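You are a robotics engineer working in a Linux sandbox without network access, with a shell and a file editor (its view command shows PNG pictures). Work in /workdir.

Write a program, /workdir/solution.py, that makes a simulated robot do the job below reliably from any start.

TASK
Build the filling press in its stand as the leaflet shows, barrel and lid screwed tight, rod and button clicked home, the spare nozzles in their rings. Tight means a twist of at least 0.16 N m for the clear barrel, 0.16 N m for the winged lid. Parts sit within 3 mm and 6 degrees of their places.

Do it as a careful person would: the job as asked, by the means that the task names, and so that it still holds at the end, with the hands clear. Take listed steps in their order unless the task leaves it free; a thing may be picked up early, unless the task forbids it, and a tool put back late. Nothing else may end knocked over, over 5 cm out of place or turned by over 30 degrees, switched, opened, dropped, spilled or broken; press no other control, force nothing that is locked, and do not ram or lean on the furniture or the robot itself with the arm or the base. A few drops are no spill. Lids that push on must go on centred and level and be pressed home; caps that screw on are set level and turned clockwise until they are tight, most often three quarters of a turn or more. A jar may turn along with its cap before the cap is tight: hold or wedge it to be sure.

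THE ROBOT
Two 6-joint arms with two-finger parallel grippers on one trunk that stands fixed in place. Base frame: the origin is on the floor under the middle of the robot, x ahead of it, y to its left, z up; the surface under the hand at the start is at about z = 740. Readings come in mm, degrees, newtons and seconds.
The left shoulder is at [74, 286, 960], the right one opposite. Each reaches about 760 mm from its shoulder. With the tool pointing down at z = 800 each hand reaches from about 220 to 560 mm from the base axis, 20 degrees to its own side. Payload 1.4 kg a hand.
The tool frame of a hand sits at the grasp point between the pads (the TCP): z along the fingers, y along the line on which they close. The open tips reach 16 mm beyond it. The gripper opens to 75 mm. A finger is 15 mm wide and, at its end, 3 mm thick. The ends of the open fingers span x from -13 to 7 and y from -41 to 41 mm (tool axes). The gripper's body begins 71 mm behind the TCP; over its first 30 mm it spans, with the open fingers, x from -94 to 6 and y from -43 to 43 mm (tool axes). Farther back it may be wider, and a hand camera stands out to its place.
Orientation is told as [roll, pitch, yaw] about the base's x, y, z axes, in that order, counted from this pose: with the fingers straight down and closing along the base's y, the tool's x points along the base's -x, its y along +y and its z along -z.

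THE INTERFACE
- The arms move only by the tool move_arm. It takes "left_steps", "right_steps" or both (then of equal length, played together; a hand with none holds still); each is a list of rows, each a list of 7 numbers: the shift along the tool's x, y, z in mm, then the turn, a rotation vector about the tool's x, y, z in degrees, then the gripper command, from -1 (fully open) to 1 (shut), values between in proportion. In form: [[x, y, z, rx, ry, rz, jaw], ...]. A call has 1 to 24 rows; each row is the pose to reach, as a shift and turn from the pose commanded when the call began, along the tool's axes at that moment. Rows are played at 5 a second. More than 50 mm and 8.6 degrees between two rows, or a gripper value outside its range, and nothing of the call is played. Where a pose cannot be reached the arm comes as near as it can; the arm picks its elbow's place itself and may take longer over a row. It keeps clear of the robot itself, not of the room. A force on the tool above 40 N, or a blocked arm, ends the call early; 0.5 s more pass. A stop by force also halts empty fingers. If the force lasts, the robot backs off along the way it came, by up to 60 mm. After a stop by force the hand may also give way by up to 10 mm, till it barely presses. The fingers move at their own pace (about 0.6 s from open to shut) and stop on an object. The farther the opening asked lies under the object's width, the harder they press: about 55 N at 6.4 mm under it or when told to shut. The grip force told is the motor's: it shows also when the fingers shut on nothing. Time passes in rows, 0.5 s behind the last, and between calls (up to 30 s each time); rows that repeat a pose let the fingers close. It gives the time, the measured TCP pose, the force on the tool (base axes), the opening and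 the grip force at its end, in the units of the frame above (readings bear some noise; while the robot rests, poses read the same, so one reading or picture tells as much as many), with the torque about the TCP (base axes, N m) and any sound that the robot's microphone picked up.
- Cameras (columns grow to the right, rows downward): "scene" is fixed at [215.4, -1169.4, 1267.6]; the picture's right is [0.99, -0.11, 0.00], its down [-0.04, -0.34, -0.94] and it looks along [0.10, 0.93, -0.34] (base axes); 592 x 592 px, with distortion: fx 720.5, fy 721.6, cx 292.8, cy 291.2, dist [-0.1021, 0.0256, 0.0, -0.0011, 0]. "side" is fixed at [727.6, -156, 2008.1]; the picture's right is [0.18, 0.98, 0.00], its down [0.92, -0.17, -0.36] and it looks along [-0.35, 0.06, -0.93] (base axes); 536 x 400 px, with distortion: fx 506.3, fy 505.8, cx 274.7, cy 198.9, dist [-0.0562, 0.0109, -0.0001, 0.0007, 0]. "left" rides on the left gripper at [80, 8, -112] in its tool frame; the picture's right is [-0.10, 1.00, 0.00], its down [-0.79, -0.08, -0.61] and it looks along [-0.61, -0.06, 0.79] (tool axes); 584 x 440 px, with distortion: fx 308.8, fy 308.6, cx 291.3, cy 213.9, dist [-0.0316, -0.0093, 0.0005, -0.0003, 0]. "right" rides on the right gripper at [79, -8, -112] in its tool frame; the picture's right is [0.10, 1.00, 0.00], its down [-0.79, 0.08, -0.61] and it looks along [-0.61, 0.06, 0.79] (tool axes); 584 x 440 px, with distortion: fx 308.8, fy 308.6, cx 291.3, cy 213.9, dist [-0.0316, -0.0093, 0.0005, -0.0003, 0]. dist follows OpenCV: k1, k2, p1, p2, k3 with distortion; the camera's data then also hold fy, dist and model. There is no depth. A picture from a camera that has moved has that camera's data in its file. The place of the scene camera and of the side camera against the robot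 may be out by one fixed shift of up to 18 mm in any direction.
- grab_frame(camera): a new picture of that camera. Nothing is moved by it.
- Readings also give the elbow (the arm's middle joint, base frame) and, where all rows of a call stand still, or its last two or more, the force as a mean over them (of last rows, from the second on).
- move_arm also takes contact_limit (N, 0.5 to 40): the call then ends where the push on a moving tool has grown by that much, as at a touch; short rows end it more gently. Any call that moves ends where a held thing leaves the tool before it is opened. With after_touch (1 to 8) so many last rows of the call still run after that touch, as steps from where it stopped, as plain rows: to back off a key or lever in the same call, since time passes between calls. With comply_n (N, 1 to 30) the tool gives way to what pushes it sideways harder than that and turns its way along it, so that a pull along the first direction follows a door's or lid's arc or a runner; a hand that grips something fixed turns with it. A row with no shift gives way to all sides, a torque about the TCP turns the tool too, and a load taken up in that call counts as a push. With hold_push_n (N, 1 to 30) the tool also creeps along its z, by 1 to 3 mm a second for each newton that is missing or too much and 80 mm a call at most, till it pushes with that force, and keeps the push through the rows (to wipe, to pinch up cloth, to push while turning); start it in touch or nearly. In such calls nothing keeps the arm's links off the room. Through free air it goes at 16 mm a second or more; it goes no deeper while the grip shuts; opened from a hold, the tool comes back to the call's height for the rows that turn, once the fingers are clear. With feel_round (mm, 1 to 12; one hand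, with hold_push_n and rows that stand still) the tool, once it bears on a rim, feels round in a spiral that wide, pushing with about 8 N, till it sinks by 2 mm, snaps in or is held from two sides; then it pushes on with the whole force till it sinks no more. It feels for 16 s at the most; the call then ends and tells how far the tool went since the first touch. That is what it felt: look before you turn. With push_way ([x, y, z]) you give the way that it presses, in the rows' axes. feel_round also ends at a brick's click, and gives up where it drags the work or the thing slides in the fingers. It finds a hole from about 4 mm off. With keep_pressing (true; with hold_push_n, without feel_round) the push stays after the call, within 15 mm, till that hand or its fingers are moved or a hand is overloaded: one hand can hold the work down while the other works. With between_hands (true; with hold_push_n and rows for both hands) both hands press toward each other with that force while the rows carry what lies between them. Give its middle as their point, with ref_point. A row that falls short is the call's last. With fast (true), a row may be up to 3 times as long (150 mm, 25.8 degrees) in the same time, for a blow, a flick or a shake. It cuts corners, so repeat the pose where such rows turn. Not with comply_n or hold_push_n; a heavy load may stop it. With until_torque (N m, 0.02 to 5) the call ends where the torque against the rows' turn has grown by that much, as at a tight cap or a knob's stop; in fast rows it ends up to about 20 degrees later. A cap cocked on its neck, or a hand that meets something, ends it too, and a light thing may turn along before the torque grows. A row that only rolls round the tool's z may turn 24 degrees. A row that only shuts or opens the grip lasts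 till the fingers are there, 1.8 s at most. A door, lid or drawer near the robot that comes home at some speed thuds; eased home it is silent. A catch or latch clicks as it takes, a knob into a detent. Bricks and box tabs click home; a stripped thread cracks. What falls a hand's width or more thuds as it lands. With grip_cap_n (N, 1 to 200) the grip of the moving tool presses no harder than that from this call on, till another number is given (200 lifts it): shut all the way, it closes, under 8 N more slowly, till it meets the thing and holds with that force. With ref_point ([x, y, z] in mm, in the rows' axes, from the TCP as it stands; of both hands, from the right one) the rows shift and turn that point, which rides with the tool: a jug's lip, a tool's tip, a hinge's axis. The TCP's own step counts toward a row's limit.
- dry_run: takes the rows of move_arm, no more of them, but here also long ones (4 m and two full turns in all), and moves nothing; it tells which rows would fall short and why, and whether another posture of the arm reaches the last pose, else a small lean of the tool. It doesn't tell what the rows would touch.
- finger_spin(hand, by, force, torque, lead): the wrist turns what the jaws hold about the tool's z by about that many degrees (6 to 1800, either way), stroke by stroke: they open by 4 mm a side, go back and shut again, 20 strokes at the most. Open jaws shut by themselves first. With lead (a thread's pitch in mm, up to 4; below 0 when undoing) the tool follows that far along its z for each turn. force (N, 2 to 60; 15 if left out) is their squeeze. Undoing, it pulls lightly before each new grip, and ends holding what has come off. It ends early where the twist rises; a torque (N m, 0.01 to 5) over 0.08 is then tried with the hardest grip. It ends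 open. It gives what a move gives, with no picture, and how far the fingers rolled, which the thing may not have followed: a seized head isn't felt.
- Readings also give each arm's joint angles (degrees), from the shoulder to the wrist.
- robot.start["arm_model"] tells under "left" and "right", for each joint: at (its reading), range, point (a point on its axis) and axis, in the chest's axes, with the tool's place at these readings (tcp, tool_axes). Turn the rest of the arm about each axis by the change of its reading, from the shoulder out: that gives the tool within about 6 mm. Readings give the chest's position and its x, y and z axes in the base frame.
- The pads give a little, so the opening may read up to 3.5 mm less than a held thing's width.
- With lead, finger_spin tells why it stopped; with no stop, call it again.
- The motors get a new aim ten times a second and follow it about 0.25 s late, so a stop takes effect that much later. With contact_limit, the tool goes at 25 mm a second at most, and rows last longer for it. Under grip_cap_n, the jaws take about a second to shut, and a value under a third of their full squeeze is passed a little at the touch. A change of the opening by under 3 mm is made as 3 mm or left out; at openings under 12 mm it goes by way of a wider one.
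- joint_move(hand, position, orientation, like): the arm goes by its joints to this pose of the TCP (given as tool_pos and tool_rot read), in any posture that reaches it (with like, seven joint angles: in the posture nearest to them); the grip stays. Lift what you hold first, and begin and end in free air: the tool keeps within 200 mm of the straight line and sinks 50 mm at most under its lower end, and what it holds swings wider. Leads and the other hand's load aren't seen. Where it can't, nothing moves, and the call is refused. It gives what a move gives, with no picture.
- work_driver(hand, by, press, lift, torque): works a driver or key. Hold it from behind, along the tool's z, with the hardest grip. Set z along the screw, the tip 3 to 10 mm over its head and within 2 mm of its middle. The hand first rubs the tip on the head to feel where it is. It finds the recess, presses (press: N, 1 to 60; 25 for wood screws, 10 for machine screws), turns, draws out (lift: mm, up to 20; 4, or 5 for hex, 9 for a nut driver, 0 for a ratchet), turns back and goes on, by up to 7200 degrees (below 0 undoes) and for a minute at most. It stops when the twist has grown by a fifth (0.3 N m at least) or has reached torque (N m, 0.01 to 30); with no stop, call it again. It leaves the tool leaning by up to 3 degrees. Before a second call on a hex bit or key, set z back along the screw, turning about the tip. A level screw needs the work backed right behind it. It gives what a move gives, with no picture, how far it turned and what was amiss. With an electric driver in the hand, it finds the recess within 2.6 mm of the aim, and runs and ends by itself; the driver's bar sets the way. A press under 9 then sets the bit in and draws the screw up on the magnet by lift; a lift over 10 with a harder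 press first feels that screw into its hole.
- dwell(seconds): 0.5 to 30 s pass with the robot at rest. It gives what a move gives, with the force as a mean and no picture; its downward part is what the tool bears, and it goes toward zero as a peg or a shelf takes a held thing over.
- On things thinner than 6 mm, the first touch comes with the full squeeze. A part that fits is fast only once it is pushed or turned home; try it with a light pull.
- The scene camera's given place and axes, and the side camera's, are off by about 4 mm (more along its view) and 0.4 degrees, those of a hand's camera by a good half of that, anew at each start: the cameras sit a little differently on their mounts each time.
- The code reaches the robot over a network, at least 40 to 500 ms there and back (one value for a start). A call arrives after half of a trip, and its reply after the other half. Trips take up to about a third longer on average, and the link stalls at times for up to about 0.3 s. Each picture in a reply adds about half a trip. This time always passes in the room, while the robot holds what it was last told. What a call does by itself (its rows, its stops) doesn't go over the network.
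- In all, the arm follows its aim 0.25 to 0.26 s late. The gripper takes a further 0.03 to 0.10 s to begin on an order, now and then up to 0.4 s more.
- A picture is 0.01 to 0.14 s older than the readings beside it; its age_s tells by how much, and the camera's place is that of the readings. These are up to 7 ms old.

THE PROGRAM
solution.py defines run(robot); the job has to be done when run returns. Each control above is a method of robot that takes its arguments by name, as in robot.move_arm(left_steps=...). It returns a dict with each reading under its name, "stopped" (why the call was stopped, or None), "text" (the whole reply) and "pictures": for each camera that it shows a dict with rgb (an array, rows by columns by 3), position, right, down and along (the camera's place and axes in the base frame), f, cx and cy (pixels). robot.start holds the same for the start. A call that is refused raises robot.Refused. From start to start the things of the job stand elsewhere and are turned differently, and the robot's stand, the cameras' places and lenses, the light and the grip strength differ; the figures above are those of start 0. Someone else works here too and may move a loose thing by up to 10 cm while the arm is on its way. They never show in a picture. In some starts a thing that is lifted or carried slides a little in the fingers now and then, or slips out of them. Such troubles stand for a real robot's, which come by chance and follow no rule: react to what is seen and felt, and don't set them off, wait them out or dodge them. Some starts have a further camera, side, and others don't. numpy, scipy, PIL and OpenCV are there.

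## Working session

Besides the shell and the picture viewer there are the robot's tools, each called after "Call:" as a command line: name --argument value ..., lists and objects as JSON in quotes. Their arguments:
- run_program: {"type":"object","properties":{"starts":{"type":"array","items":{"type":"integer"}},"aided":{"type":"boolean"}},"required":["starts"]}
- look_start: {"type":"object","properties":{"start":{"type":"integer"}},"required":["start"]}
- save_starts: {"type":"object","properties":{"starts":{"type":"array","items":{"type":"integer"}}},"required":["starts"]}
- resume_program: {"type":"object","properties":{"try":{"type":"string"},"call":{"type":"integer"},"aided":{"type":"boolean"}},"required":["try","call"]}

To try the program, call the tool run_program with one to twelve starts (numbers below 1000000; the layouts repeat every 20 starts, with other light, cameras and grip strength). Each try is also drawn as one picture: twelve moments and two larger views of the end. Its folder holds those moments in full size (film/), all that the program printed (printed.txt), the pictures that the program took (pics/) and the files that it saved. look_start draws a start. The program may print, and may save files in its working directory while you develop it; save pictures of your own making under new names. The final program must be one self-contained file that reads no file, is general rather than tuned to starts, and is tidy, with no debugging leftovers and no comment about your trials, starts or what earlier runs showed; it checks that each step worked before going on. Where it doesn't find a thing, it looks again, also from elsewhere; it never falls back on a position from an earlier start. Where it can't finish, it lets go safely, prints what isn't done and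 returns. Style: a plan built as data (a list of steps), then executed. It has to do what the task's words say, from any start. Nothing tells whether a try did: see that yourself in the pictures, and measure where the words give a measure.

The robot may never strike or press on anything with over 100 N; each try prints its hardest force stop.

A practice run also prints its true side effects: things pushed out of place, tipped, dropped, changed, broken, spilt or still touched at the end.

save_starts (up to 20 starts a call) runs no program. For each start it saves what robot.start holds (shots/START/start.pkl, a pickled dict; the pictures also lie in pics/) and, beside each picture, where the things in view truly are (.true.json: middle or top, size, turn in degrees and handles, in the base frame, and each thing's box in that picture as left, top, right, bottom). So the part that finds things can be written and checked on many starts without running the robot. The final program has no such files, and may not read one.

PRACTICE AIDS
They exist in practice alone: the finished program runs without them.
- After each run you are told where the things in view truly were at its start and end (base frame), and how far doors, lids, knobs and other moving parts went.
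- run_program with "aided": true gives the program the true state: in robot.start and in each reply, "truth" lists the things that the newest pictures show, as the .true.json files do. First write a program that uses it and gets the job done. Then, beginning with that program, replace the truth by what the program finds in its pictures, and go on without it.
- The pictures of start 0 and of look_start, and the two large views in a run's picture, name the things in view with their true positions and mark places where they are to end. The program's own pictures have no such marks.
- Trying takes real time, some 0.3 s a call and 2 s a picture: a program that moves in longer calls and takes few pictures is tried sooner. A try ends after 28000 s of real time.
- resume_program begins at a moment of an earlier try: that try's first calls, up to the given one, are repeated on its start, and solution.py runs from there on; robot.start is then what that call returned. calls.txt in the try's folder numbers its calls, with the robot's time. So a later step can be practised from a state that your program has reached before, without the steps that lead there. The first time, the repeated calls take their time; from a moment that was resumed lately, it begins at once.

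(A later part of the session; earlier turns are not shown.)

```bash
cd /workdir && cat src/a_geometry.py src/b_shapes.py src/c_views.py
```

```text
"""Builds the filling press in its stand with a two-armed robot.

The hands first photograph the table. From those pictures the program works out how far the
arms truly are from their readings and where the parts lie. It then carries out PLAN: each part
is measured from close by, picked up, measured again in the fingers, set in its place and checked.
Lengths are in mm, angles in degrees, forces in N and torques in N m.
"""
import functools
import itertools
from dataclasses import dataclass, replace

import cv2
import numpy as np
from scipy.fft import fft2, ifft2
from scipy.linalg import block_diag
from scipy.sparse import coo_matrix
from scipy.sparse.csgraph import connected_components
from scipy.spatial import ConvexHull, distance_matrix
from scipy.spatial.transform import Rotation

TABLE = 740.0
X, Y, Z = np.eye(3)


# ---------------------------------------------------------------- geometry

def unit(v):
    v = np.asarray(v, float)
    return v / np.maximum(np.linalg.norm(v, axis=-1, keepdims=True), 1e-12)


def length(v):
    return float(np.linalg.norm(v))


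def wrap(angle, period=360.0):
    return (angle + period / 2) % period - period / 2


def bearing(v):
    return float(np.degrees(np.arctan2(v[1], v[0])))


def angle_between(a, b):
    return float(np.degrees(np.arccos(np.clip(unit(a) @ unit(b), -1, 1))))


def rotation(vector):
    return cv2.Rodrigues(np.radians(np.asarray(vector, float)))[0]


def rotation_vector(matrix):
    return Rotation.from_matrix(matrix).as_rotvec(degrees=True)


def turn_x(angle):
    return rotation(X * angle)


def turn_y(angle):
    return rotation(Y * angle)


def turn_z(angle):
    return rotation(Z * angle)


def turn_onto(a, b):
    """The smallest rotation that takes direction a to direction b."""
    return rotation(unit(np.cross(a, b)) * angle_between(a, b))


def cross_matrix(v):
    return np.cross(v[..., None, :], -np.eye(3))


class Pose:
    """A place and a set of axes; calling it takes points from its frame to its parent's."""

    def __init__(self, pos=(0, 0, 0), rot=np.eye(3)):
        self.pos, self.rot = np.array(pos, float), np.array(rot, float)

    def __call__(self, points):
        return np.asarray(points, float) @ self.rot.T + self.pos

    def __mul__(self, other):
        return Pose(self(other.pos), self.rot @ other.rot)

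    @property
    def inverse(self):
        return Pose(-self.pos @ self.rot, self.rot.T)

    @property
    def axis(self):
        return self.rot[:, 2]

    @property
    def yaw(self):
        return bearing(self.rot[:, 0])

    def shifted(self, shift):
        return Pose(self.pos + shift, self.rot)

    def moved(self, step):
        """Shifted by step[:3] and turned about its own origin by step[3:], in the parent's axes."""
        return Pose(self.pos + step[:3], rotation(step[3:]) @ self.rot)

    def step_to(self, other):
        return np.r_[other.pos - self.pos, rotation_vector(other.rot @ self.rot.T)]

    def turned_about(self, point, rot):
        return Pose(point + rot @ (self.pos - point), rot @ self.rot)


# ---------------------------------------------------------------- the arm

SIDES = {"left": 1, "right": -1}
TOOL_DOWN = np.diag([-1.0, 1.0, -1.0])
JOINT_MIN = np.array([-148, -88, 22, -88, 2, -118.0])
JOINT_MAX = np.array([173, 118, 175, 88, 178, 118.0])
JOINT_STIFFNESS = np.array([80, 80, 80, 10.5, 10.5, 10.5]) * np.pi / 180  # N m per degree
SHOULDER_OUT, UPPER_ARM, FOREARM, FOREARM_OFFSET, WRIST = 20.0, 264.0, 245.0, 60.0, 74.0
TCP_FROM_WRIST = np.array([44.2, 0, 166.3])
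LINK_MASSES = np.array([1.2, 1.0, 0.45, 0.9])


def arm_base(side):
    return np.array([60.0, 300.0 * SIDES[side], 960.0])


def read_pose(reply, side):
    turn = Rotation.from_euler("xyz", reply[f"{side}_tool_rot"], degrees=True).as_matrix()
    return Pose(reply[f"{side}_tool_pos"], turn @ TOOL_DOWN)


def tool_axes(heading, tilt):
    """Fingers closing level, tilted from straight down toward the heading, the camera behind them."""
    return turn_z(heading) @ turn_y(-tilt) @ TOOL_DOWN


def arm_chain(side, q):
    """The tool's pose, and a point and the direction of each joint's axis."""
    s = SIDES[side]
    rot = turn_z(-s * q[0])
    points, axes = [arm_base(side), arm_base(side) + rot[:, 0] * SHOULDER_OUT], [-s * Z]
    for angle, link in zip(q[1:4], ([0, 0, UPPER_ARM], [-FOREARM_OFFSET, 0, FOREARM], [0, 0, WRIST])):
        rot = rot @ turn_y(angle)
        axes.append(rot[:, 1])
        points.append(points[-1] + rot @ link)
    axes.append(-s * rot[:, 0])
    rot = rot @ turn_x(-s * (q[4] - 90)) @ turn_z(-s * q[5])
    axes.append(-s * rot[:, 2])
    points.append(points[-1])
    return Pose(points[-1] + rot @ TCP_FROM_WRIST, rot), np.array(points), np.array(axes)


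def forward(side, q):
    return arm_chain(side, q)[0]


def inverse(side, tool):
    """The joint angles for a tool pose, or for a stack of them; beyond reach the elbow comes out straight."""
    s = SIDES[side]
    wx, wy, wz = np.moveaxis(tool.pos - tool.rot @ TCP_FROM_WRIST - arm_base(side), -1, 0)
    swing = np.arctan2(wy, wx)
    (xx, xy, xz), (yx, yy, yz), (_, _, zz) = np.moveaxis(tool.rot, (-2, -1), (0, 1))
    cos, sin = np.cos(swing), np.sin(swing)
    pitch = np.arctan2(cos * xz + sin * yz, zz) % (2 * np.pi)
    out = np.hypot(wx, wy) - SHOULDER_OUT - WRIST * np.sin(pitch)
    up = wz - WRIST * np.cos(pitch)
    fore = np.hypot(FOREARM, FOREARM_OFFSET)
    bend = np.arccos(np.clip((out ** 2 + up ** 2 - UPPER_ARM ** 2 - fore ** 2) / (2 * UPPER_ARM * fore), -1, 1))
    shoulder = np.arctan2(out, up) - np.arctan2(fore * np.sin(bend), UPPER_ARM + fore * np.cos(bend))
    elbow = bend + np.arctan2(FOREARM_OFFSET, FOREARM)
    sideways = np.arcsin(np.clip(sin * xz - cos * yz, -1, 1))
    roll = np.arctan2(cos * yx - sin * xx, cos * yy - sin * xy)
    return np.degrees(np.stack([-s * swing, shoulder, elbow, pitch - shoulder - elbow, np.pi / 2 - s * sideways, -s * roll], -1))


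def weight_torques(side, q):
    """What the arm's own weight loads each joint with."""
    tool, points, axes = arm_chain(side, q)
    centres = np.r_[(points[1:4] + points[2:5]) / 2, [points[4] + tool.axis * 50]]
    carried = np.arange(6)[:, None] <= [1, 2, 3, 5]
    arms = ((centres - points[:, None]) * (LINK_MASSES * carried)[..., None]).sum(1)
    return (np.cross(arms, -9.81e-3 * Z) * axes).sum(1)


def joint_margins(q):
    return np.minimum(q - JOINT_MIN, JOINT_MAX - q)


# ---------------------------------------------------------------- shapes and their edges

EDGE_SPACING = 1.5


def line_points(a, b, spacing=EDGE_SPACING):
    """Points along a line, each with the line's direction."""
    count = max(1, int(length(b - a) / spacing))
    points = a + (b - a) * ((np.arange(count) + 0.5) / count)[:, None]
    return np.c_[points, np.tile(unit(b - a), (count, 1))]


def circle_points(radius, height, x=0.0):
    a = np.linspace(0, 2 * np.pi, max(12, int(2 * np.pi * radius / EDGE_SPACING)), endpoint=False) + 0.01
    return np.c_[x + radius * np.cos(a), radius * np.sin(a), np.full(len(a), height), -np.sin(a), np.cos(a), 0 * a]


class Lathe:
    """A solid turned about an upright axis; its profile of (radius, height) runs anticlockwise."""
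    CELL = 0.1

    def __init__(self, profile, x=0.0):
        self.profile, self.centre = np.array(profile, float), X * x
        self.low = self.profile[:, 1].min() - 1
        cells = (self.profile - [0, self.low]) / self.CELL
        self.section = np.zeros(np.ceil(cells.max(0))[::-1].astype(int) + 10, np.uint8)
        cv2.fillPoly(self.section, [np.round(cells * 16).astype(np.int32)], 1, shift=4)
        self.corners = np.array([turn_z(a) @ [r * 1.02, 0, h] for r, h in self.profile for a in range(0, 360, 30)]) + self.centre

    def contains(self, p):
        r = np.hypot(p[..., 0] - self.centre[0], p[..., 1]) / self.CELL + 0.5
        h = (p[..., 2] - self.low) / self.CELL + 0.5
        rows, columns = self.section.shape
        return self.section[np.clip(h, 0, rows - 1).astype(int), np.minimum(r, columns - 1).astype(int)] > 0

    def edges(self):
        return np.concatenate([circle_points(r, h, self.centre[0]) for r, h in self.profile if r > 0])

    def outline(self, eye):
        """The lines along which the rising walls turn away from the eye, each with its outward normal."""
        eye, lines = eye - self.centre, []
        for (r0, h0), (r1, h1) in zip(self.profile, np.roll(self.profile, -1, 0)):
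            if h1 - h0 < 1 or min(r0, r1) <= 0:
                continue
            slope = (r1 - r0) / (h1 - h0)
            cosine = (r0 + slope * (eye[2] - h0)) / max(length(eye[:2]), 1e-6)
            if abs(cosine) < 1:
                for sign in (-1, 1):
                    out = turn_z(bearing(eye) + sign * np.degrees(np.arccos(cosine)))[:, 0]
                    line = line_points(self.centre + out * r0 + Z * h0, self.centre + out * r1 + Z * h1)
                    lines.append(np.c_[line, np.tile(out, (len(line), 1))])
        return lines


class Tube(Lathe):
    """A clear tube, whose bore shows at the end that is nearer to the eye."""

    def __init__(self, radius, bore, height):
        super().__init__([(0, 0), (radius, 0), (radius, height), (0, height)])
        self.bore, self.height = bore, height

    def outline(self, eye):
        rim = circle_points(self.bore, self.height * (eye[2] > self.height / 2))
        return [*super().outline(eye), np.c_[rim, np.zeros((len(rim), 3))]]


class Hull:
    """A convex solid."""

    def __init__(self, corners):
        self.corners = np.array(corners, float)
        self.hull = ConvexHull(self.corners)
        self.planes = np.unique(self.hull.equations.round(5), axis=0)

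    def contains(self, p):
        return self.distance(p) < 0

    def distance(self, p):
        return (p @ self.planes[:, :3].T + self.planes[:, 3]).max(-1)

    def edges(self):
        hull, lines = self.hull, []
        for i, neighbours in enumerate(hull.neighbors):
            for k, j in enumerate(neighbours):
                if j > i and hull.equations[i, :3] @ hull.equations[j, :3] < 0.99:
                    lines.append(line_points(*self.corners[np.delete(hull.simplices[i], k)]))
        return np.concatenate(lines)

    def outline(self, eye):
        return []


def prism(outline, low, high):
    return Hull([(x, y, z) for x, y in outline for z in (low, high)])


def box(xs, ys, zs):
    return Hull(list(itertools.product(xs, ys, zs)))


def hexagon(across, x=0.0):
    """Two of its flats face along x."""
    return [turn_z(30 + 60 * k)[:2, 0] * across / np.sqrt(3) + [x, 0] for k in range(6)]


def cylinder(radius, low, high, x=0.0):
    return Lathe([(0, low), (radius, low), (radius, high), (0, high)], x)


class Shape:
    """Solids less holes, with painted marks; it tells which of its edges an eye can see."""
    SIGHT_STEPS = np.r_[0.4, np.arange(1, 16, 1.0), np.arange(16, 60, 2.0), np.arange(60, 130, 4.0)]

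    def __init__(self, solids, holes=(), marks=(), clear=False):
        self.solids, self.holes, self.clear = solids, holes, clear
        edges = np.concatenate([s.edges() for s in (*solids, *holes)])
        across = unit(np.cross(edges[:, 3:], [0.37, 0.61, 0.7]))
        angles = np.radians(np.arange(7, 360, 15.0))[:, None, None]
        around = np.cos(angles) * across + np.sin(angles) * np.cross(edges[:, 3:], across)
        inside = self.contains(edges[:, :3] + 0.7 * around)
        share = inside.mean(0)
        outward = -unit((around * inside[..., None]).sum(0))
        sharp = (share > 0.1) & (share < 0.9) & (abs(share - 0.5) > 0.08)
        painted = [np.c_[mark, np.tile(Z, (len(mark), 1))] for mark in marks]
        self.edges = np.concatenate([np.c_[edges, outward][sharp], *painted])
        self.corners = np.concatenate([solid.corners for solid in solids])
        self.low, self.high = self.edges[:, :3].min(0), self.edges[:, :3].max(0)
        self.centre, self.radius = (self.low + self.high) / 2, length(self.high - self.low) / 2

    def contains(self, p):
        inside = np.any([s.contains(p) for s in self.solids], 0)
        return inside & ~np.any([h.contains(p) for h in self.holes], 0) if self.holes else inside

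    def hides(self, points, eye):
        """Which of the points, given in this shape's frame, it covers from the eye."""
        hidden = np.zeros(len(points), bool)
        if self.clear:
            return hidden
        way = unit(eye - points)
        with np.errstate(divide="ignore", invalid="ignore"):
            a, b = (self.low - 1 - points) / way, (self.high + 1 - points) / way
        enter, leave = np.maximum(np.minimum(a, b).max(1), 0), np.maximum(a, b).min(1)
        crossing = np.nonzero(leave > enter)[0]
        if len(crossing):
            steps = self.SIGHT_STEPS[self.SIGHT_STEPS < (leave - enter)[crossing].max() + 4]
            samples = points[crossing, None] + way[crossing, None] * (enter[crossing, None] + steps)[..., None]
            hidden[crossing] = self.contains(samples).any(1)
        return hidden

    def visible_edges(self, pose, eye, blockers=()):
        """Rows of point and direction, in this shape's frame; blockers are pairs of shape and pose."""
        own_eye = pose.inverse(eye)
        edges = np.concatenate([self.edges] + [line for s in self.solids for line in s.outline(own_eye)])
        lifted = edges[:, :3] + 0.25 * edges[:, 6:]
        shown = ~self.hides(lifted, own_eye)
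        for shape, place in blockers:
            shown[shown] = ~shape.hides((place.inverse * pose)(lifted[shown]), place.inverse(eye))
        return edges[shown, :6]


class Group:
    """Shapes that are fixed to one another, as pairs of shape and pose; none of them outweighs the others in a fit."""
    MOST_EDGES = 400

    def __init__(self, members):
        self.members, self.centre = members, np.mean([place(shape.centre) for shape, place in members], 0)

    def visible_edges(self, pose, eye, blockers=()):
        rows = []
        for shape, place in self.members:
            others = [(s, pose * p) for s, p in self.members if p is not place]
            edges = shape.visible_edges(pose * place, eye, [*blockers, *others])
            edges = edges[::len(edges) // self.MOST_EDGES + 1]
            rows.append(np.c_[place(edges[:, :3]), edges[:, 3:] @ place.rot.T])
        return np.concatenate(rows)


# ---------------------------------------------------------------- pictures and fitting shapes to them

class View:
    """A hand camera's picture with the readings beside it; blockers are the shapes known to stand in its way."""

    def __init__(self, picture, side, q, camera, blockers):
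        self.side, self.q, self.camera, self.blockers = side, q, camera, blockers
        self.jitter = np.zeros(6)  # what the joints were off in this picture alone
        self.rgb = np.ascontiguousarray(picture["rgb"])
        self.size = np.array(self.rgb.shape[1::-1])
        self.focal = np.array([picture["f"], picture.get("fy", picture["f"])], float)
        self.middle = np.array([picture["cx"], picture["cy"]], float)
        self.lens = np.array(picture.get("dist", np.zeros(5)), float)
        self.tone = cv2.GaussianBlur(self.rgb.astype(np.float32), (0, 0), 0.7)
        gx, gy = (cv2.Sobel(self.tone, cv2.CV_32F, *d, scale=1 / 8) for d in ((1, 0), (0, 1)))
        xx, yy, xy = (gx * gx).sum(2), (gy * gy).sum(2), (gx * gy).sum(2)
        light = cv2.GaussianBlur(self.tone.mean(2), (0, 0), 4) + 60
        self.grain = light * max(float(np.percentile(np.sqrt(xx + yy) / light, 35)), 0.003)
        self.lines = cv2.GaussianBlur(np.dstack([xx - yy, 2 * xy]) / (xx + yy + (4 * self.grain) ** 2)[..., None], (0, 0), 0.8)

    def move_to(self, camera):
        """Takes a better estimate of where the camera was."""
        self.blockers = [(shape, camera * self.camera.inverse * pose) for shape, pose in self.blockers]
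        self.camera = camera

    def uncovered(self):
        """A mask of the pixels that the hand does not cover."""
        mask = np.ones(self.rgb.shape[:2], np.uint8)
        for shape, pose in self.blockers:
            for solid in shape.solids:
                cv2.fillConvexPoly(mask, cv2.convexHull(self.project(pose(solid.corners)).astype(np.int32)), 0)
        mask[int(self.size[1] * 0.7):] = 0
        return cv2.erode(mask, np.ones((13, 13)))

    def project(self, points):
        """Pixels of points in the base frame; those behind the camera land far outside the picture."""
        p = self.camera.inverse(points)
        depth = np.maximum(p[..., 2], 1e-3)
        x, y = p[..., 0] / depth, p[..., 1] / depth
        k1, k2, p1, p2, k3 = self.lens
        r2 = np.minimum(x * x + y * y, 2.0)
        gain = 1 + r2 * (k1 + r2 * (k2 + r2 * k3))
        xc, yc = np.clip(x, -2, 2), np.clip(y, -2, 2)
        bent = np.stack([x * gain + 2 * p1 * xc * yc + p2 * (r2 + 2 * xc * xc),
                         y * gain + 2 * p2 * xc * yc + p1 * (r2 + 2 * yc * yc)], -1)
        return np.clip(bent * self.focal + self.middle, -1e4, 1e4)

    def straightened(self, pixels):
        """Pixels as the slopes of their rays in the camera's frame."""
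        matrix = np.array([[self.focal[0], 0, self.middle[0]], [0, self.focal[1], self.middle[1]], [0, 0, 1]])
        return cv2.undistortPoints(np.array(pixels, float).reshape(-1, 1, 2), matrix, self.lens).reshape(-1, 2)

    def rays(self, pixels):
        slopes = self.straightened(pixels)
        return unit(np.c_[slopes, np.ones(len(slopes))]) @ self.camera.rot.T

    def shows(self, pixels, border=2):
        return ((pixels >= border) & (pixels <= self.size - 1 - border)).all(-1)

    def sample(self, image, pixels):
        """Values of the image at an array of pixels (rows by columns by 2)."""
        return cv2.remap(image, pixels.astype(np.float32), None, cv2.INTER_LINEAR, borderMode=cv2.BORDER_REPLICATE)

    def trace(self, edges, pose):
        """Where edges lie in the picture, and their normals there."""
        pixels = self.project(pose(edges[:, :3]))
        along = unit(self.project(pose(edges[:, :3] + 0.2 * edges[:, 3:])) - pixels)
        return pixels, along[:, ::-1] * [1, -1]

    def contrast(self, pixels, normals, offsets):
        """How sharply the colour changes along each normal at each offset, in units of the grain."""
        points = pixels[:, None] + normals[:, None] * offsets[None, :, None]
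        across, along = 0.75 * normals[:, None], normals[:, None, ::-1] * [1, -1]
        change = sum(self.sample(self.tone, points + across + k * along) -
                     self.sample(self.tone, points - across + k * along) for k in (-1.2, 0, 1.2))
        return np.linalg.norm(change, axis=2) / (4.5 * self.sample(self.grain, pixels[:, None]))

    def nearest_edges(self, pixels, normals, reach):
        """The offset of the likeliest edge along each normal, and a weight that is 0 where there is none."""
        offsets = np.arange(-np.ceil(reach) - 1, np.ceil(reach) + 1.01, 0.5)
        strength = self.contrast(pixels, normals, offsets)
        left, mid, right = strength[:, :-2], strength[:, 1:-1], strength[:, 2:]
        merit = np.where((mid >= left) & (mid > right) & (mid > 1.8), mid / (mid + 6), 0)
        best = (merit * np.exp(-(offsets[1:-1] / reach) ** 2)).argmax(1)
        rows = np.arange(len(best))
        a, b, c = left[rows, best], mid[rows, best], right[rows, best]
        offset = offsets[1:-1][best] + 0.25 * np.clip((c - a) / np.maximum(2 * b - a - c, 1e-6), -1, 1)
        return offset, np.minimum(merit[rows, best] * 2, 1)


@dataclass
class Fit:
    pose: Pose
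    match: float = 0.0       # share of the visible edges that were found in the pictures
    count: int = 0           # number of visible edge points
    information: np.ndarray = None  # inverse covariance of the pose, from the pictures alone


def shown_edges(shape, pose, view, blockers=()):
    edges = shape.visible_edges(pose, view.camera.pos, [*(b for b in view.blockers if b[0] is not shape), *blockers])
    return edges[view.shows(view.project(pose(edges[:, :3])), 3)]


def shift_scores(shape, pose, view, shifts, blockers=(), most=200):
    """For each shift of the shape, how well its edges line up with those of the picture (up to 1)."""
    edges = shown_edges(shape, pose, view, blockers)
    if len(edges) < 8:
        return np.zeros(len(shifts))
    edges = edges[np.linspace(0, len(edges) - 1, min(most, len(edges))).astype(int)]
    nx, ny = view.trace(edges, pose)[1].T
    lines = view.sample(view.lines, view.project(pose(edges[:, :3]) + shifts[:, None]))
    return (lines[..., 0] * (nx * nx - ny * ny) + lines[..., 1] * 2 * nx * ny).mean(1)


def grid(radius, step):
    """Points of a level square grid within the radius."""
    steps = np.arange(-np.floor(radius / step), np.floor(radius / step) + 1) * step
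    points = np.stack(np.meshgrid(steps, steps, [0]), -1).reshape(-1, 3)
    return points[np.linalg.norm(points, axis=1) <= radius + step / 2]


def fit_shape(shape, pose, views, leeway, axes=np.eye(3), blockers=(), reach=4.0):
    """Moves the shape onto the edges in the views.

    leeway tells how far it may lie from the pose along and about the given axes.
    """
    prior, frame = pose, block_diag(axes, axes)
    stiffness = frame @ np.diag(1 / np.square(leeway)) @ frame.T
    fit, shown = Fit(pose), []
    for k, radius in enumerate(np.r_[np.geomspace(reach, 1.5, 5), 1.5, 1.5]):
        if k in (0, 3):
            shown = [(view, shown_edges(shape, pose, view, blockers)) for view in views]
            shown = [(view, edges) for view, edges in shown if len(edges) >= 8]
        if not shown:
            return Fit(pose)
        normal, slope, found = stiffness.copy(), stiffness @ pose.step_to(prior), []
        for view, edges in shown:
            pixels, normals = view.trace(edges, pose)
            offset, weight = view.nearest_edges(pixels, normals, radius)
            found.append((weight > 0) & (abs(offset) < 1.0))
            points = pose(edges[:, :3])
            pull = np.stack([((view.project(points + 0.1 * axis) - pixels) * normals).sum(1) * 10 for axis in (X, Y, Z)], 1)
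            rows = np.c_[pull, np.radians(np.cross(points - pose.pos, pull))]
            weight = weight / (1 + (offset / (0.4 * radius)) ** 2) / max(1.0, len(edges) / 200)
            normal += rows.T @ (rows * weight[:, None])
            slope += rows.T @ (offset * weight)
        pose = pose.moved(np.linalg.solve(normal, slope))
        found = np.concatenate(found)
        fit = Fit(pose, float(found.mean()), len(found), normal - stiffness)
    return fit


def search_shape(shape, poses, view, leeway, axes=np.eye(3), blockers=()):
    """Slides each of the poses across the picture by up to three times the leeway, and fits the one that lines up best."""
    spread = axes @ np.diag(np.square(leeway[:3])) @ axes.T
    sight = poses[0](shape.centre) - view.camera.pos
    across = np.linalg.svd(sight[None])[2][1:]
    slides = grid(3 * max(leeway[:3]), 1.2 * length(sight) / view.focal[0])[:, :2]
    shifts = slides @ np.linalg.solve(across @ spread @ across.T, across @ spread)
    unlikely = (shifts @ np.linalg.inv(spread) * shifts).sum(1) / 9
    shifts, unlikely = shifts[unlikely <= 1], unlikely[unlikely <= 1]
    best, score = poses[0], -np.inf
    for pose in poses:
        scores = shift_scores(shape, pose, view, shifts, blockers) - 0.06 * unlikely
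        if scores.max() > score:
            best, score = pose.shifted(shifts[scores.argmax()]), scores.max()
    return fit_shape(shape, best, [view], leeway, axes, blockers, reach=2.5)
```

```bash
cd /workdir && cat src/d_parts.py src/e_calibration.py src/f_arm.py
```

```text
# ---------------------------------------------------------------- the gripper

def finger_shape(sign):
    """One finger, a little oversize, with its pad at y = 0."""
    sections = [(15.5, -5.5, 0, 3.5), (-8, -22, 0, 7.5), (-55, -55, 2.5, 25), (-72, -60, 2.5, 25)]
    corners = [[(x, sign * y, z) for x in (far, 8) for y in (inner, outer)] for z, far, inner, outer in sections]
    return Shape([Hull(a + b) for a, b in zip(corners, corners[1:])])


FINGERS = {sign: finger_shape(sign) for sign in (-1, 1)}
PALM = Shape([box((-94, 9), (-48, 48), (-100, -58))])


def gripper_shapes(tool, width):
    return [(PALM, tool)] + [(FINGERS[sign], tool * Pose(Y * sign * width / 2)) for sign in FINGERS]


# ---------------------------------------------------------------- the kit; each shape stands on z = 0

POCKET_X, POCKET_FLOOR, RING_XS = -51.0, 44.0, {"green nozzle": 8.0, "pink nozzle": 50.0}
STAND = Shape(
    [box((-89.7, 89.7), (-44.7, 44.7), (3, 17)), box((POCKET_X - 34, POCKET_X + 34), (-34, 34), (16, POCKET_FLOOR)),
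     prism(hexagon(58.5, POCKET_X), 43, 50), box((-15, 73), (-20, 20), (16, POCKET_FLOOR))],
    [prism(hexagon(51.2, POCKET_X), POCKET_FLOOR, 50.01), cylinder(13.8, 17, POCKET_FLOOR + 0.01, POCKET_X),
     *[cylinder(10.2, 17, POCKET_FLOOR + 0.01, x) for x in RING_XS.values()]],
    [circle_points(17.9, POCKET_FLOOR, x) for x in RING_XS.values()])
ROD_HOLE = np.array([66.0, 0, 4])
BLOCK = Shape([box((-88, 88), (-25, 25), (0, 4)), box((-88, 88), (-20, 20), (3, 32))],
              [cylinder(7.3, 4, 32.01, ROD_HOLE[0]), *[cylinder(10, 4, 32.01, x) for x in (-66, -22, 22)]])
NOZZLE = Shape([Lathe([(0, 0), (4, 0), (10.2, 24), (13.3, 24), (13.3, 38), (8.4, 38), (8.4, 24), (0, 24)])])
RING = Shape([prism(hexagon(50), 0, 15)], [cylinder(21, 3, 15.01), cylinder(10.3, -0.01, 3.01)])
BARREL = Shape([Tube(20.15, 17.3, 100)], clear=True)
PISTON = Shape([Lathe([(0, 0), (15.8, 0), (16.8, 1), (16.8, 10.3), (15.3, 11.5), (9, 11.5), (9, 22.7), (6.2, 22.7), (6.2, 11.5), (0, 11.5)])])
ROD = Shape([Lathe([(0, 0), (6, 0), (6, 98), (3.9, 98), (3.9, 108), (0, 108)])])
LID = Shape([Lathe([(21, 0), (24.6, 0), (24.6, 15), (11, 15), (11, 23), (6.7, 23), (6.7, 12), (21, 12)]),
             *[prism([(s * x, y) for x, w in ((22, 8), (41, 8), (44.5, 6.5), (46, 3)) for y in (-w, w)], 9.5, 15) for s in (-1, 1)]])
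BUTTON = Shape([Lathe([(0, 0), (8.5, 0), (8.5, 14), (17, 14), (17, 23), (9, 24.5), (0, 25)])])


@dataclass(frozen=True)
class Hold:
    """A place on a part where the fingers can close."""
    width: float
    fingertips: float                        # the height on the part down to which they reach
    spins: tuple = tuple(range(0, 360, 15))  # the headings on the part along which the hand may lie
    effort: float = 0.0
    from_below: bool = False                 # whether the hand comes from the part's lower end


@dataclass(eq=False)
class Thing:
    name: str
    shape: Shape
    colour: tuple             # its shares of red, green and blue
    leans: tuple = (0,)       # the leans of its axis at which it can rest on the table, the usual one first
    period: int = 0           # the least turn about its axis after which it looks the same; 0 if it is round
    holds: tuple = ()
    force: float = 25.0       # of the grip
    stands_well: bool = True
    lies_well: bool = False
    pose: Pose = None         # None while it is held or not found
    top_known: bool = True    # whether the pose has the right one of two like ends for its top


def kit():
    wood, orange, grey = (0.43, 0.36, 0.21), (0.57, 0.29, 0.14), (0.35, 0.36, 0.29)
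    nozzles = {"green": (0.24, 0.52, 0.24), "pink": (0.47, 0.26, 0.27), "yellow": (0.49, 0.42, 0.09)}
    across_wings = tuple(a + b for a in (0, 180) for b in range(-30, 31, 15))
    barrel_holds = (Hold(40.8, 70), Hold(40.8, 50, effort=0.3), Hold(40.8, 30, from_below=True), Hold(40.8, 50, effort=0.3, from_below=True))
    nozzle_holds = (Hold(26.6, 26.5), Hold(26.6, 34.5, from_below=True))
    things = [Thing("stand", STAND, wood, period=360),
              Thing("block", BLOCK, wood, period=180),
              Thing("ring", RING, orange, (0, 180), 60, (Hold(50, 7.5, tuple(range(30, 360, 60))),), 35),
              Thing("lid", LID, orange, (0, 180), 180, (Hold(49.2, 2.5, across_wings), Hold(22, 16.5, effort=4)), 200),
              Thing("button", BUTTON, orange, (0, 180, 59), 0, (Hold(34, 12),), 200),
              Thing("piston", PISTON, grey, (0, 180, 123), 0, (Hold(18, 13),)),
              Thing("barrel", BARREL, grey, (90, 0), 0, barrel_holds, 35, lies_well=True),
              *[Thing(f"{name} nozzle", NOZZLE, colour, (0, 69, 180), 0, nozzle_holds, stands_well=False, lies_well=True)
                for name, colour in nozzles.items()],
              Thing("rod", ROD, grey, (90, 0), 0, (Hold(12, 80),), 200, stands_well=False, lies_well=True)]
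    return {thing.name: thing for thing in things}


# ---------------------------------------------------------------- where the arms truly are

def features(view):
    """Rays (as slopes) and descriptors of the distinct points that the gripper does not cover."""
    sift = cv2.SIFT_create(1200, contrastThreshold=0.02, enable_precise_upscale=True)
    points, codes = sift.detectAndCompute(cv2.cvtColor(view.rgb, cv2.COLOR_RGB2GRAY), view.uncovered())
    if len(points) < 10:
        return np.zeros((0, 2)), np.zeros((0, 128))
    return view.straightened([p.pt for p in points]), np.sqrt(codes / codes.sum(1, keepdims=True))


def matching_features(first, second, first_features, second_features):
    """Pairs of feature numbers that show the same point in both views."""
    (slopes1, codes1), (slopes2, codes2) = first_features, second_features
    if min(len(codes1), len(codes2)) == 0:
        return []
    apart = np.sqrt(np.maximum(2 - 2 * codes1 @ codes2.T, 0))
    nearest = apart.argmin(1)
    clear = apart.min(1) < 0.75 * np.partition(apart, 1, axis=1)[:, 1]
    a = np.nonzero(clear & (apart.argmin(0)[nearest] == np.arange(len(nearest))))[0]
    b = nearest[a]
    rays1, rays2 = (unit(np.c_[s, np.ones(len(s))]) @ v.camera.rot.T for s, v in ((slopes1[a], first), (slopes2[b], second)))
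    plausible = abs((unit(np.cross(rays1, first.camera.pos - second.camera.pos)) * rays2).sum(1)) < 0.25
    a, b = a[plausible], b[plausible]
    if len(a) < 12:
        return []
    agree = cv2.findEssentialMat(slopes1[a], slopes2[b], np.eye(3), cv2.USAC_MAGSAC, 0.999, 1 / first.focal[0])[1]
    if agree is None or agree.sum() < 12:
        return []
    return list(zip(a[agree.ravel() > 0], b[agree.ravel() > 0]))


def feature_tracks(views):
    """Points seen in three views or more: for each sighting the view's number, the point's and the ray's slopes."""
    found = [features(view) for view in views]
    owner = np.concatenate([np.full(len(f[0]), i) for i, f in enumerate(found)])
    starts = np.searchsorted(owner, np.arange(len(views)))
    links = np.array([(starts[i] + a, starts[j] + b) for i, j in itertools.combinations(range(len(views)), 2)
                      for a, b in matching_features(views[i], views[j], found[i], found[j])], int).reshape(-1, 2)
    track = connected_components(coo_matrix((np.ones(len(links)), links.T), (len(owner),) * 2), directed=False)[1]
    sizes = np.bincount(track)
    different = np.bincount(np.unique(np.c_[track, owner], axis=0)[:, 0])
    kept = ((sizes >= 3) & (sizes == different))[track]
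    return owner[kept], np.unique(track[kept], return_inverse=True)[1], np.concatenate([f[0] for f in found])[kept]


def summed(values, index, count):
    total = np.zeros((count, *values.shape[1:]))
    np.add.at(total, index, values)
    return total


@dataclass
class Landmark:
    """A thing at rest on the table, and how it was seen: view, pose in the camera's frame, information."""
    pose: Pose
    sightings: list


class Calibration:
    """For each arm: six joint offsets, the sag of four joints per N m, the camera's shift and turn on its mount."""
    USUAL = np.r_[np.zeros(6), 0.045, 0.04, 0.45, 0.85, np.zeros(6)]
    LEEWAY = np.r_[1, 1, 1, 3, 3, 3, 0.03, 0.06, 0.2, 0.4, 2.5, 2.5, 2.5, 0.25, 0.25, 0.25]
    JITTER = 0.08
    ON_TABLE = np.array([50, 50, 0.4, 0.2, 0.2, 20])

    def __init__(self, start):
        self.mounts, self.landmarks = {}, []
        for side in SIDES:
            picture = start["pictures"][side]
            axes = Rotation.from_matrix(np.array([picture["right"], picture["down"], picture["along"]]).T).as_matrix()
            self.mounts[side] = read_pose(start, side).inverse * Pose(picture["position"], axes)
        self.values = self.prior = np.tile(self.USUAL, 2)
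        self.information = np.diag(np.tile(self.LEEWAY, 2) ** -2)

    def span(self, side):
        first = list(SIDES).index(side) * len(self.USUAL)
        return slice(first, first + len(self.USUAL))

    def sag(self, side):
        return np.r_[0, self.values[self.span(side)][6:10], 0]

    def joint_error(self, side, q):
        return self.values[self.span(side)][:6] + self.sag(side) * weight_torques(side, q)

    def tool(self, side, q):
        return forward(side, q + self.joint_error(side, q))

    def mount(self, side):
        return self.mounts[side].moved(self.values[self.span(side)][10:])

    def reading_for(self, side, tool):
        """The joint readings at which the tool truly has this pose."""
        q = true = inverse(side, tool)
        for _ in range(3):
            q = true - self.joint_error(side, q)
        return q

    def camera(self, side, q, jitter=0.0):
        """The camera's pose and how it changes with the joints and with the calibration's values."""
        tool, points, axes = arm_chain(side, q + self.joint_error(side, q) + jitter)
        camera = tool * self.mount(side)
        by_joint = np.r_[np.radians(np.cross(axes, camera.pos - points)).T, axes.T]
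        by_value = np.zeros((6, len(self.values)))
        by_value[:, self.span(side)] = np.c_[by_joint, (by_joint * weight_torques(side, q))[:, 1:5], block_diag(tool.rot, tool.rot)]
        return camera, by_joint, by_value

    def update(self, views):
        for view in views:
            view.move_to(self.camera(view.side, view.q, view.jitter)[0])

    def adjust_to_pictures(self, views):
        """Bundle adjustment on points that several views share. Gives those of the points that are well fixed."""
        seen_in, point, slopes = feature_tracks(views)
        if len(point) == 0:
            return np.zeros((0, 3))
        count, points_count, size, focal = len(views), point.max() + 1, len(self.values), views[0].focal[0]
        jitter, points = np.zeros((count, 6)), None
        stiffness = block_diag(self.information, np.eye(6 * count) / self.JITTER ** 2)
        for tolerance in np.r_[np.geomspace(40, 0.6, 11), 0.6, 0.6]:
            cameras, by_joint, by_value = zip(*[self.camera(v.side, v.q, j) for v, j in zip(views, jitter)])
            eyes, axes = np.array([c.pos for c in cameras])[seen_in], np.array([c.rot for c in cameras])[seen_in]
            if points is None or tolerance > 5:
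                rays = unit(np.einsum("nij,nj->ni", axes, np.c_[slopes, np.ones(len(slopes))]))
                across = np.eye(3) - rays[:, :, None] * rays[:, None] * 0.9999
                pulls = np.einsum("nij,nj->ni", across, eyes + 500 * rays)
                points = np.linalg.solve(summed(across, point, points_count), summed(pulls, point, points_count)[..., None])[..., 0]
            sight = points[point] - eyes
            local = np.einsum("nji,nj->ni", axes, sight)
            depth = np.maximum(local[:, 2:], 80)
            miss = (local[:, :2] / depth - slopes) * focal
            error = np.linalg.norm(miss, axis=1)
            weight = (local[:, 2] > 80) / (0.4 * np.sqrt(1 + (error / tolerance) ** 2))
            lens = np.concatenate([np.broadcast_to(np.eye(2), (len(depth), 2, 2)), -(local[:, :2] / depth)[..., None]], 2)
            by_point = lens @ axes.transpose(0, 2, 1) * (focal * weight / depth[:, 0])[:, None, None]
            by_camera = np.concatenate([-by_point, np.radians(by_point @ cross_matrix(sight))], 2)
            miss = (miss * weight[:, None])[..., None]
            point_rows, camera_rows = by_point.transpose(0, 2, 1), by_camera.transpose(0, 2, 1)
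            point_inverse = np.linalg.inv(summed(point_rows @ by_point, point, points_count) + 1e-5 * np.eye(3))
            point_slope = summed(point_rows @ miss, point, points_count)
            coupling = np.zeros((count, 6, points_count, 3))
            coupling[seen_in, :, point] = camera_rows @ by_point
            coupling = coupling.reshape(6 * count, points_count, 3)
            reduced = (coupling.transpose(1, 0, 2) @ point_inverse).transpose(1, 0, 2).reshape(6 * count, -1)
            coupling = coupling.reshape(6 * count, -1)
            normal = block_diag(*summed(camera_rows @ by_camera, seen_in, count)) - reduced @ coupling.T
            slope = summed(camera_rows @ miss, seen_in, count).ravel() - reduced @ point_slope.ravel()
            chain = np.c_[np.concatenate(by_value), block_diag(*by_joint)]
            normal = chain.T @ normal @ chain + stiffness
            step = -np.linalg.solve(normal, chain.T @ slope + stiffness @ np.r_[self.values - self.prior, jitter.ravel()])
            self.values, jitter = self.values + step[:size], jitter + step[size:].reshape(-1, 6)
            points = points - (point_inverse @ (point_slope + (coupling.T @ (chain @ step)).reshape(-1, 3, 1)))[..., 0]
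        self.prior, self.information = self.values, np.linalg.inv(np.linalg.inv(normal)[:size, :size])
        for view, own in zip(views, jitter):
            view.jitter = own
        self.update(views)
        agreeing = np.bincount(point, error < 1)
        return points[(agreeing >= 3) & (agreeing == np.bincount(point)) & (np.trace(point_inverse, axis1=1, axis2=2) < 6 ** 2)]

    def add_landmark(self, shape, rest, seen, views):
        """Notes how each of the views shows a thing that truly has the pose rest and seems to have the pose seen."""
        fits = [fit_shape(shape, seen, [view], (3, 3, 3, 0.5, 0.5, 2), reach=3) for view in views]
        sightings = [(view.side, view.q, view.camera.inverse * fit.pose, fit.information)
                     for view, fit in zip(views, fits) if fit.match > 0.6 and fit.count > 40]
        self.landmarks.append(Landmark(rest, sightings))
        return self.landmarks[-1]

    def adjust_to_landmarks(self):
        size = len(self.values)
        poses = [mark.pose for mark in self.landmarks]
        stiffness = block_diag(self.information, *[np.diag(self.ON_TABLE ** -2.0)] * len(poses))
        for tolerance in (100, 30, 12, 12):
            away = np.concatenate([self.values - self.prior] + [m.pose.step_to(p) for m, p in zip(self.landmarks, poses)])
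            normal, slope = stiffness.copy(), stiffness @ away
            for k, mark in enumerate(self.landmarks):
                for side, q, relative, information in mark.sightings:
                    camera, by_joint, by_value = self.camera(side, q)
                    seen, lever = camera * relative, np.eye(6)
                    lever[:3, 3:] = -np.radians(cross_matrix(seen.pos - camera.pos))
                    shaken, depth = lever @ by_joint * self.JITTER, np.r_[seen.pos - camera.pos, 0, 0, 0] * 0.004
                    noise = shaken @ shaken.T + np.outer(depth, depth) + np.diag([0.05, 0.05, 0.05, 0.1, 0.1, 0.1])
                    weight = information @ np.linalg.inv(np.eye(6) + noise @ information)
                    miss = poses[k].step_to(seen)
                    weight /= 1 + miss @ weight @ miss / tolerance
                    rows = np.zeros((6, len(slope)))
                    rows[:, :size], rows[:, size + 6 * k:size + 6 * k + 6] = lever @ by_value, -np.eye(6)
                    normal += rows.T @ weight @ rows
                    slope += rows.T @ weight @ miss
            step = -np.linalg.solve(normal, slope)
            self.values = self.values + step[:size]
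            poses = [pose.moved(own) for pose, own in zip(poses, step[size:].reshape(-1, 6))]
        for mark, pose in zip(self.landmarks, poses):
            shift = mark.pose.step_to(pose)
            mark.pose = mark.pose.moved(shift * [1, 1, 0, 0, 0, 1])


# ---------------------------------------------------------------- moving an arm

OPEN = 75.0
PARKED = {side: inverse(side, Pose([270, 450 * s, 1000], tool_axes(0, 0))) for side, s in SIDES.items()}


class Trouble(Exception):
    """A step did not go as it should."""


class Arm:
    """One arm. Its aims are joint angles in the terms of its readings; its poses are the true ones."""
    LEAD = np.array([0.1, 0.45, 0.35, 0.2, 0.2, 0.2])  # how far friction keeps a moving joint behind its aim
    FRICTION = np.array([0.15, 0.45, 0.55, 0.3, 0.2, 0.25])  # the spread of that lag at rest
    ROW_TURN, ROWS = 6.0, 24

    def __init__(self, robot, side, calibration):
        self.robot, self.side, self.calibration = robot, side, calibration
        self.opening, self.load, self.heard = OPEN, None, ""
        self.note(robot.start)
        self.aim = self.q

    def note(self, reply):
        self.q = inverse(self.side, read_pose(reply, self.side))
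        self.width = reply[f"{self.side}_grip_width"]
        self.heard += str(reply.get("heard") or "")
        self.reply = reply

    @property
    def tool(self):
        return self.calibration.tool(self.side, self.q)

    @property
    def parked(self):
        return length(self.q - PARKED[self.side]) < 5

    @property
    def holding(self):
        return self.load is not None and abs(self.width - self.load.hold.width + 1) < 4

    @property
    def clicked(self):
        return "snap" in self.heard or "click" in self.heard

    def reading_for(self, tool):
        return self.calibration.reading_for(self.side, tool)

    def take_aim(self):
        """Makes the robot's commanded pose known again; the hand must be in free air."""
        tool = forward(self.side, self.aim)
        turn = Rotation.from_matrix(tool.rot @ TOOL_DOWN).as_euler("xyz", degrees=True)
        self.note(self.robot.joint_move(hand=self.side, position=tool.pos.tolist(), orientation=turn.tolist(),
                                        like=np.insert(self.aim, 2, 0).tolist()))

    def between(self, first, last, pace):
        """Joint angles on the way from first to last, at most pace mm of the tool's way apart."""
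        tools = [forward(self.side, q) for q in np.linspace(first, last, 5)]
        steps = np.array([a.step_to(b) for a, b in zip(tools, tools[1:])]).reshape(-1, 2, 3)
        count = int(np.ceil(4 * (np.linalg.norm(steps, axis=2) / [pace, self.ROW_TURN]).max()))
        return list(np.linspace(first, last, max(count, 1) + 1)[1:])

    def play(self, aims, pace=35.0, **options):
        aims = [q for first, last in zip([self.aim, *aims], aims) for q in self.between(first, last, pace)]
        for part in np.array_split(aims, np.ceil(len(aims) / self.ROWS)):
            origin = forward(self.side, self.aim).inverse
            steps = [origin * forward(self.side, q) for q in part]
            rows = [[*step.pos, *rotation_vector(step.rot), 1 - 2 * self.opening / OPEN] for step in steps]
            reply = self.robot.move_arm(**{f"{self.side}_steps": np.array(rows).tolist()}, **options)
            self.note(reply)
            fault = reply["stopped"] or ("out of reach" in reply["text"] and "out of reach")
            self.aim = self.q if fault else part[-1]
            if fault:
                raise Trouble(f"the {self.side} arm did not get there: {fault}")

    def move_to(self, tool, pace=12.0):
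        """Goes straight to the pose, aiming past it by as much as friction holds the joints back."""
        start, goal = self.tool, self.reading_for(tool)
        step = start.step_to(tool)
        count = int(max(length(step[:3]) / pace, length(step[3:]) / 4)) + 1
        lead = self.LEAD * np.clip((goal - self.q) / 0.15, -1, 1)
        self.play([self.reading_for(start.moved(step * k / count)) + lead for k in range(1, count + 1)] + [goal + lead])

    def settle_at(self, tool, tolerance=1.0):
        for _ in range(3):
            self.move_to(tool)
            if length(self.tool.pos - tool.pos) < tolerance:
                break

    def torque_map(self, q, point):
        """The matrix that gives the joint torques for a force at the point and a torque."""
        _, points, axes = arm_chain(self.side, q + self.calibration.joint_error(self.side, q))
        return np.c_[np.cross(axes, point - points) / 1000, axes]

    def pressing_aim(self, tool, point, force):
        """The aim at which the soft joints make the tool, held at this pose, exert the force at the point."""
        q = self.reading_for(tool)
        return q + (1 / JOINT_STIFFNESS + self.calibration.sag(self.side)) * (self.torque_map(q, point)[:, :3] @ force)

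    def exerted(self, point, expected=np.zeros(3)):
        """The likeliest force at the point, and torque about it, that explain the joints' lag behind their aims."""
        torques = self.torque_map(self.q, point)
        expected, spread = np.r_[expected, 0, 0, 0], np.diag(np.square([2, 2, 3, 0.15, 0.15, 1]))
        friction = np.diag(np.square(self.FRICTION * JOINT_STIFFNESS))
        surplus = JOINT_STIFFNESS * (self.aim - self.q) - torques @ expected
        return expected + spread @ torques.T @ np.linalg.solve(torques @ spread @ torques.T + friction, surplus)

    def loaded_tool(self):
        """The tool's pose while it presses on something."""
        bent = self.calibration.sag(self.side) * JOINT_STIFFNESS * (self.aim - self.q)
        return self.calibration.tool(self.side, self.q - bent)

    def open_to(self, opening):
        self.opening = min(opening, OPEN)
        for _ in range(3):
            self.play([self.aim] * 2)
            if self.width > self.opening - 4:
                break

    def grip(self, force):
        self.opening = 0.0
        self.play([self.aim] * 3, grip_cap_n=force)

    def look(self):
        self.note(self.robot.dwell(seconds=0.5))
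        picture = self.robot.grab_frame(camera=self.side)["pictures"][self.side]
        camera = self.calibration.camera(self.side, self.q)[0]
        held = [(self.load.thing.shape, self.tool * self.load.pose)] if self.load else []
        return View(picture, self.side, self.q, camera, gripper_shapes(self.tool, self.width) + held)
```

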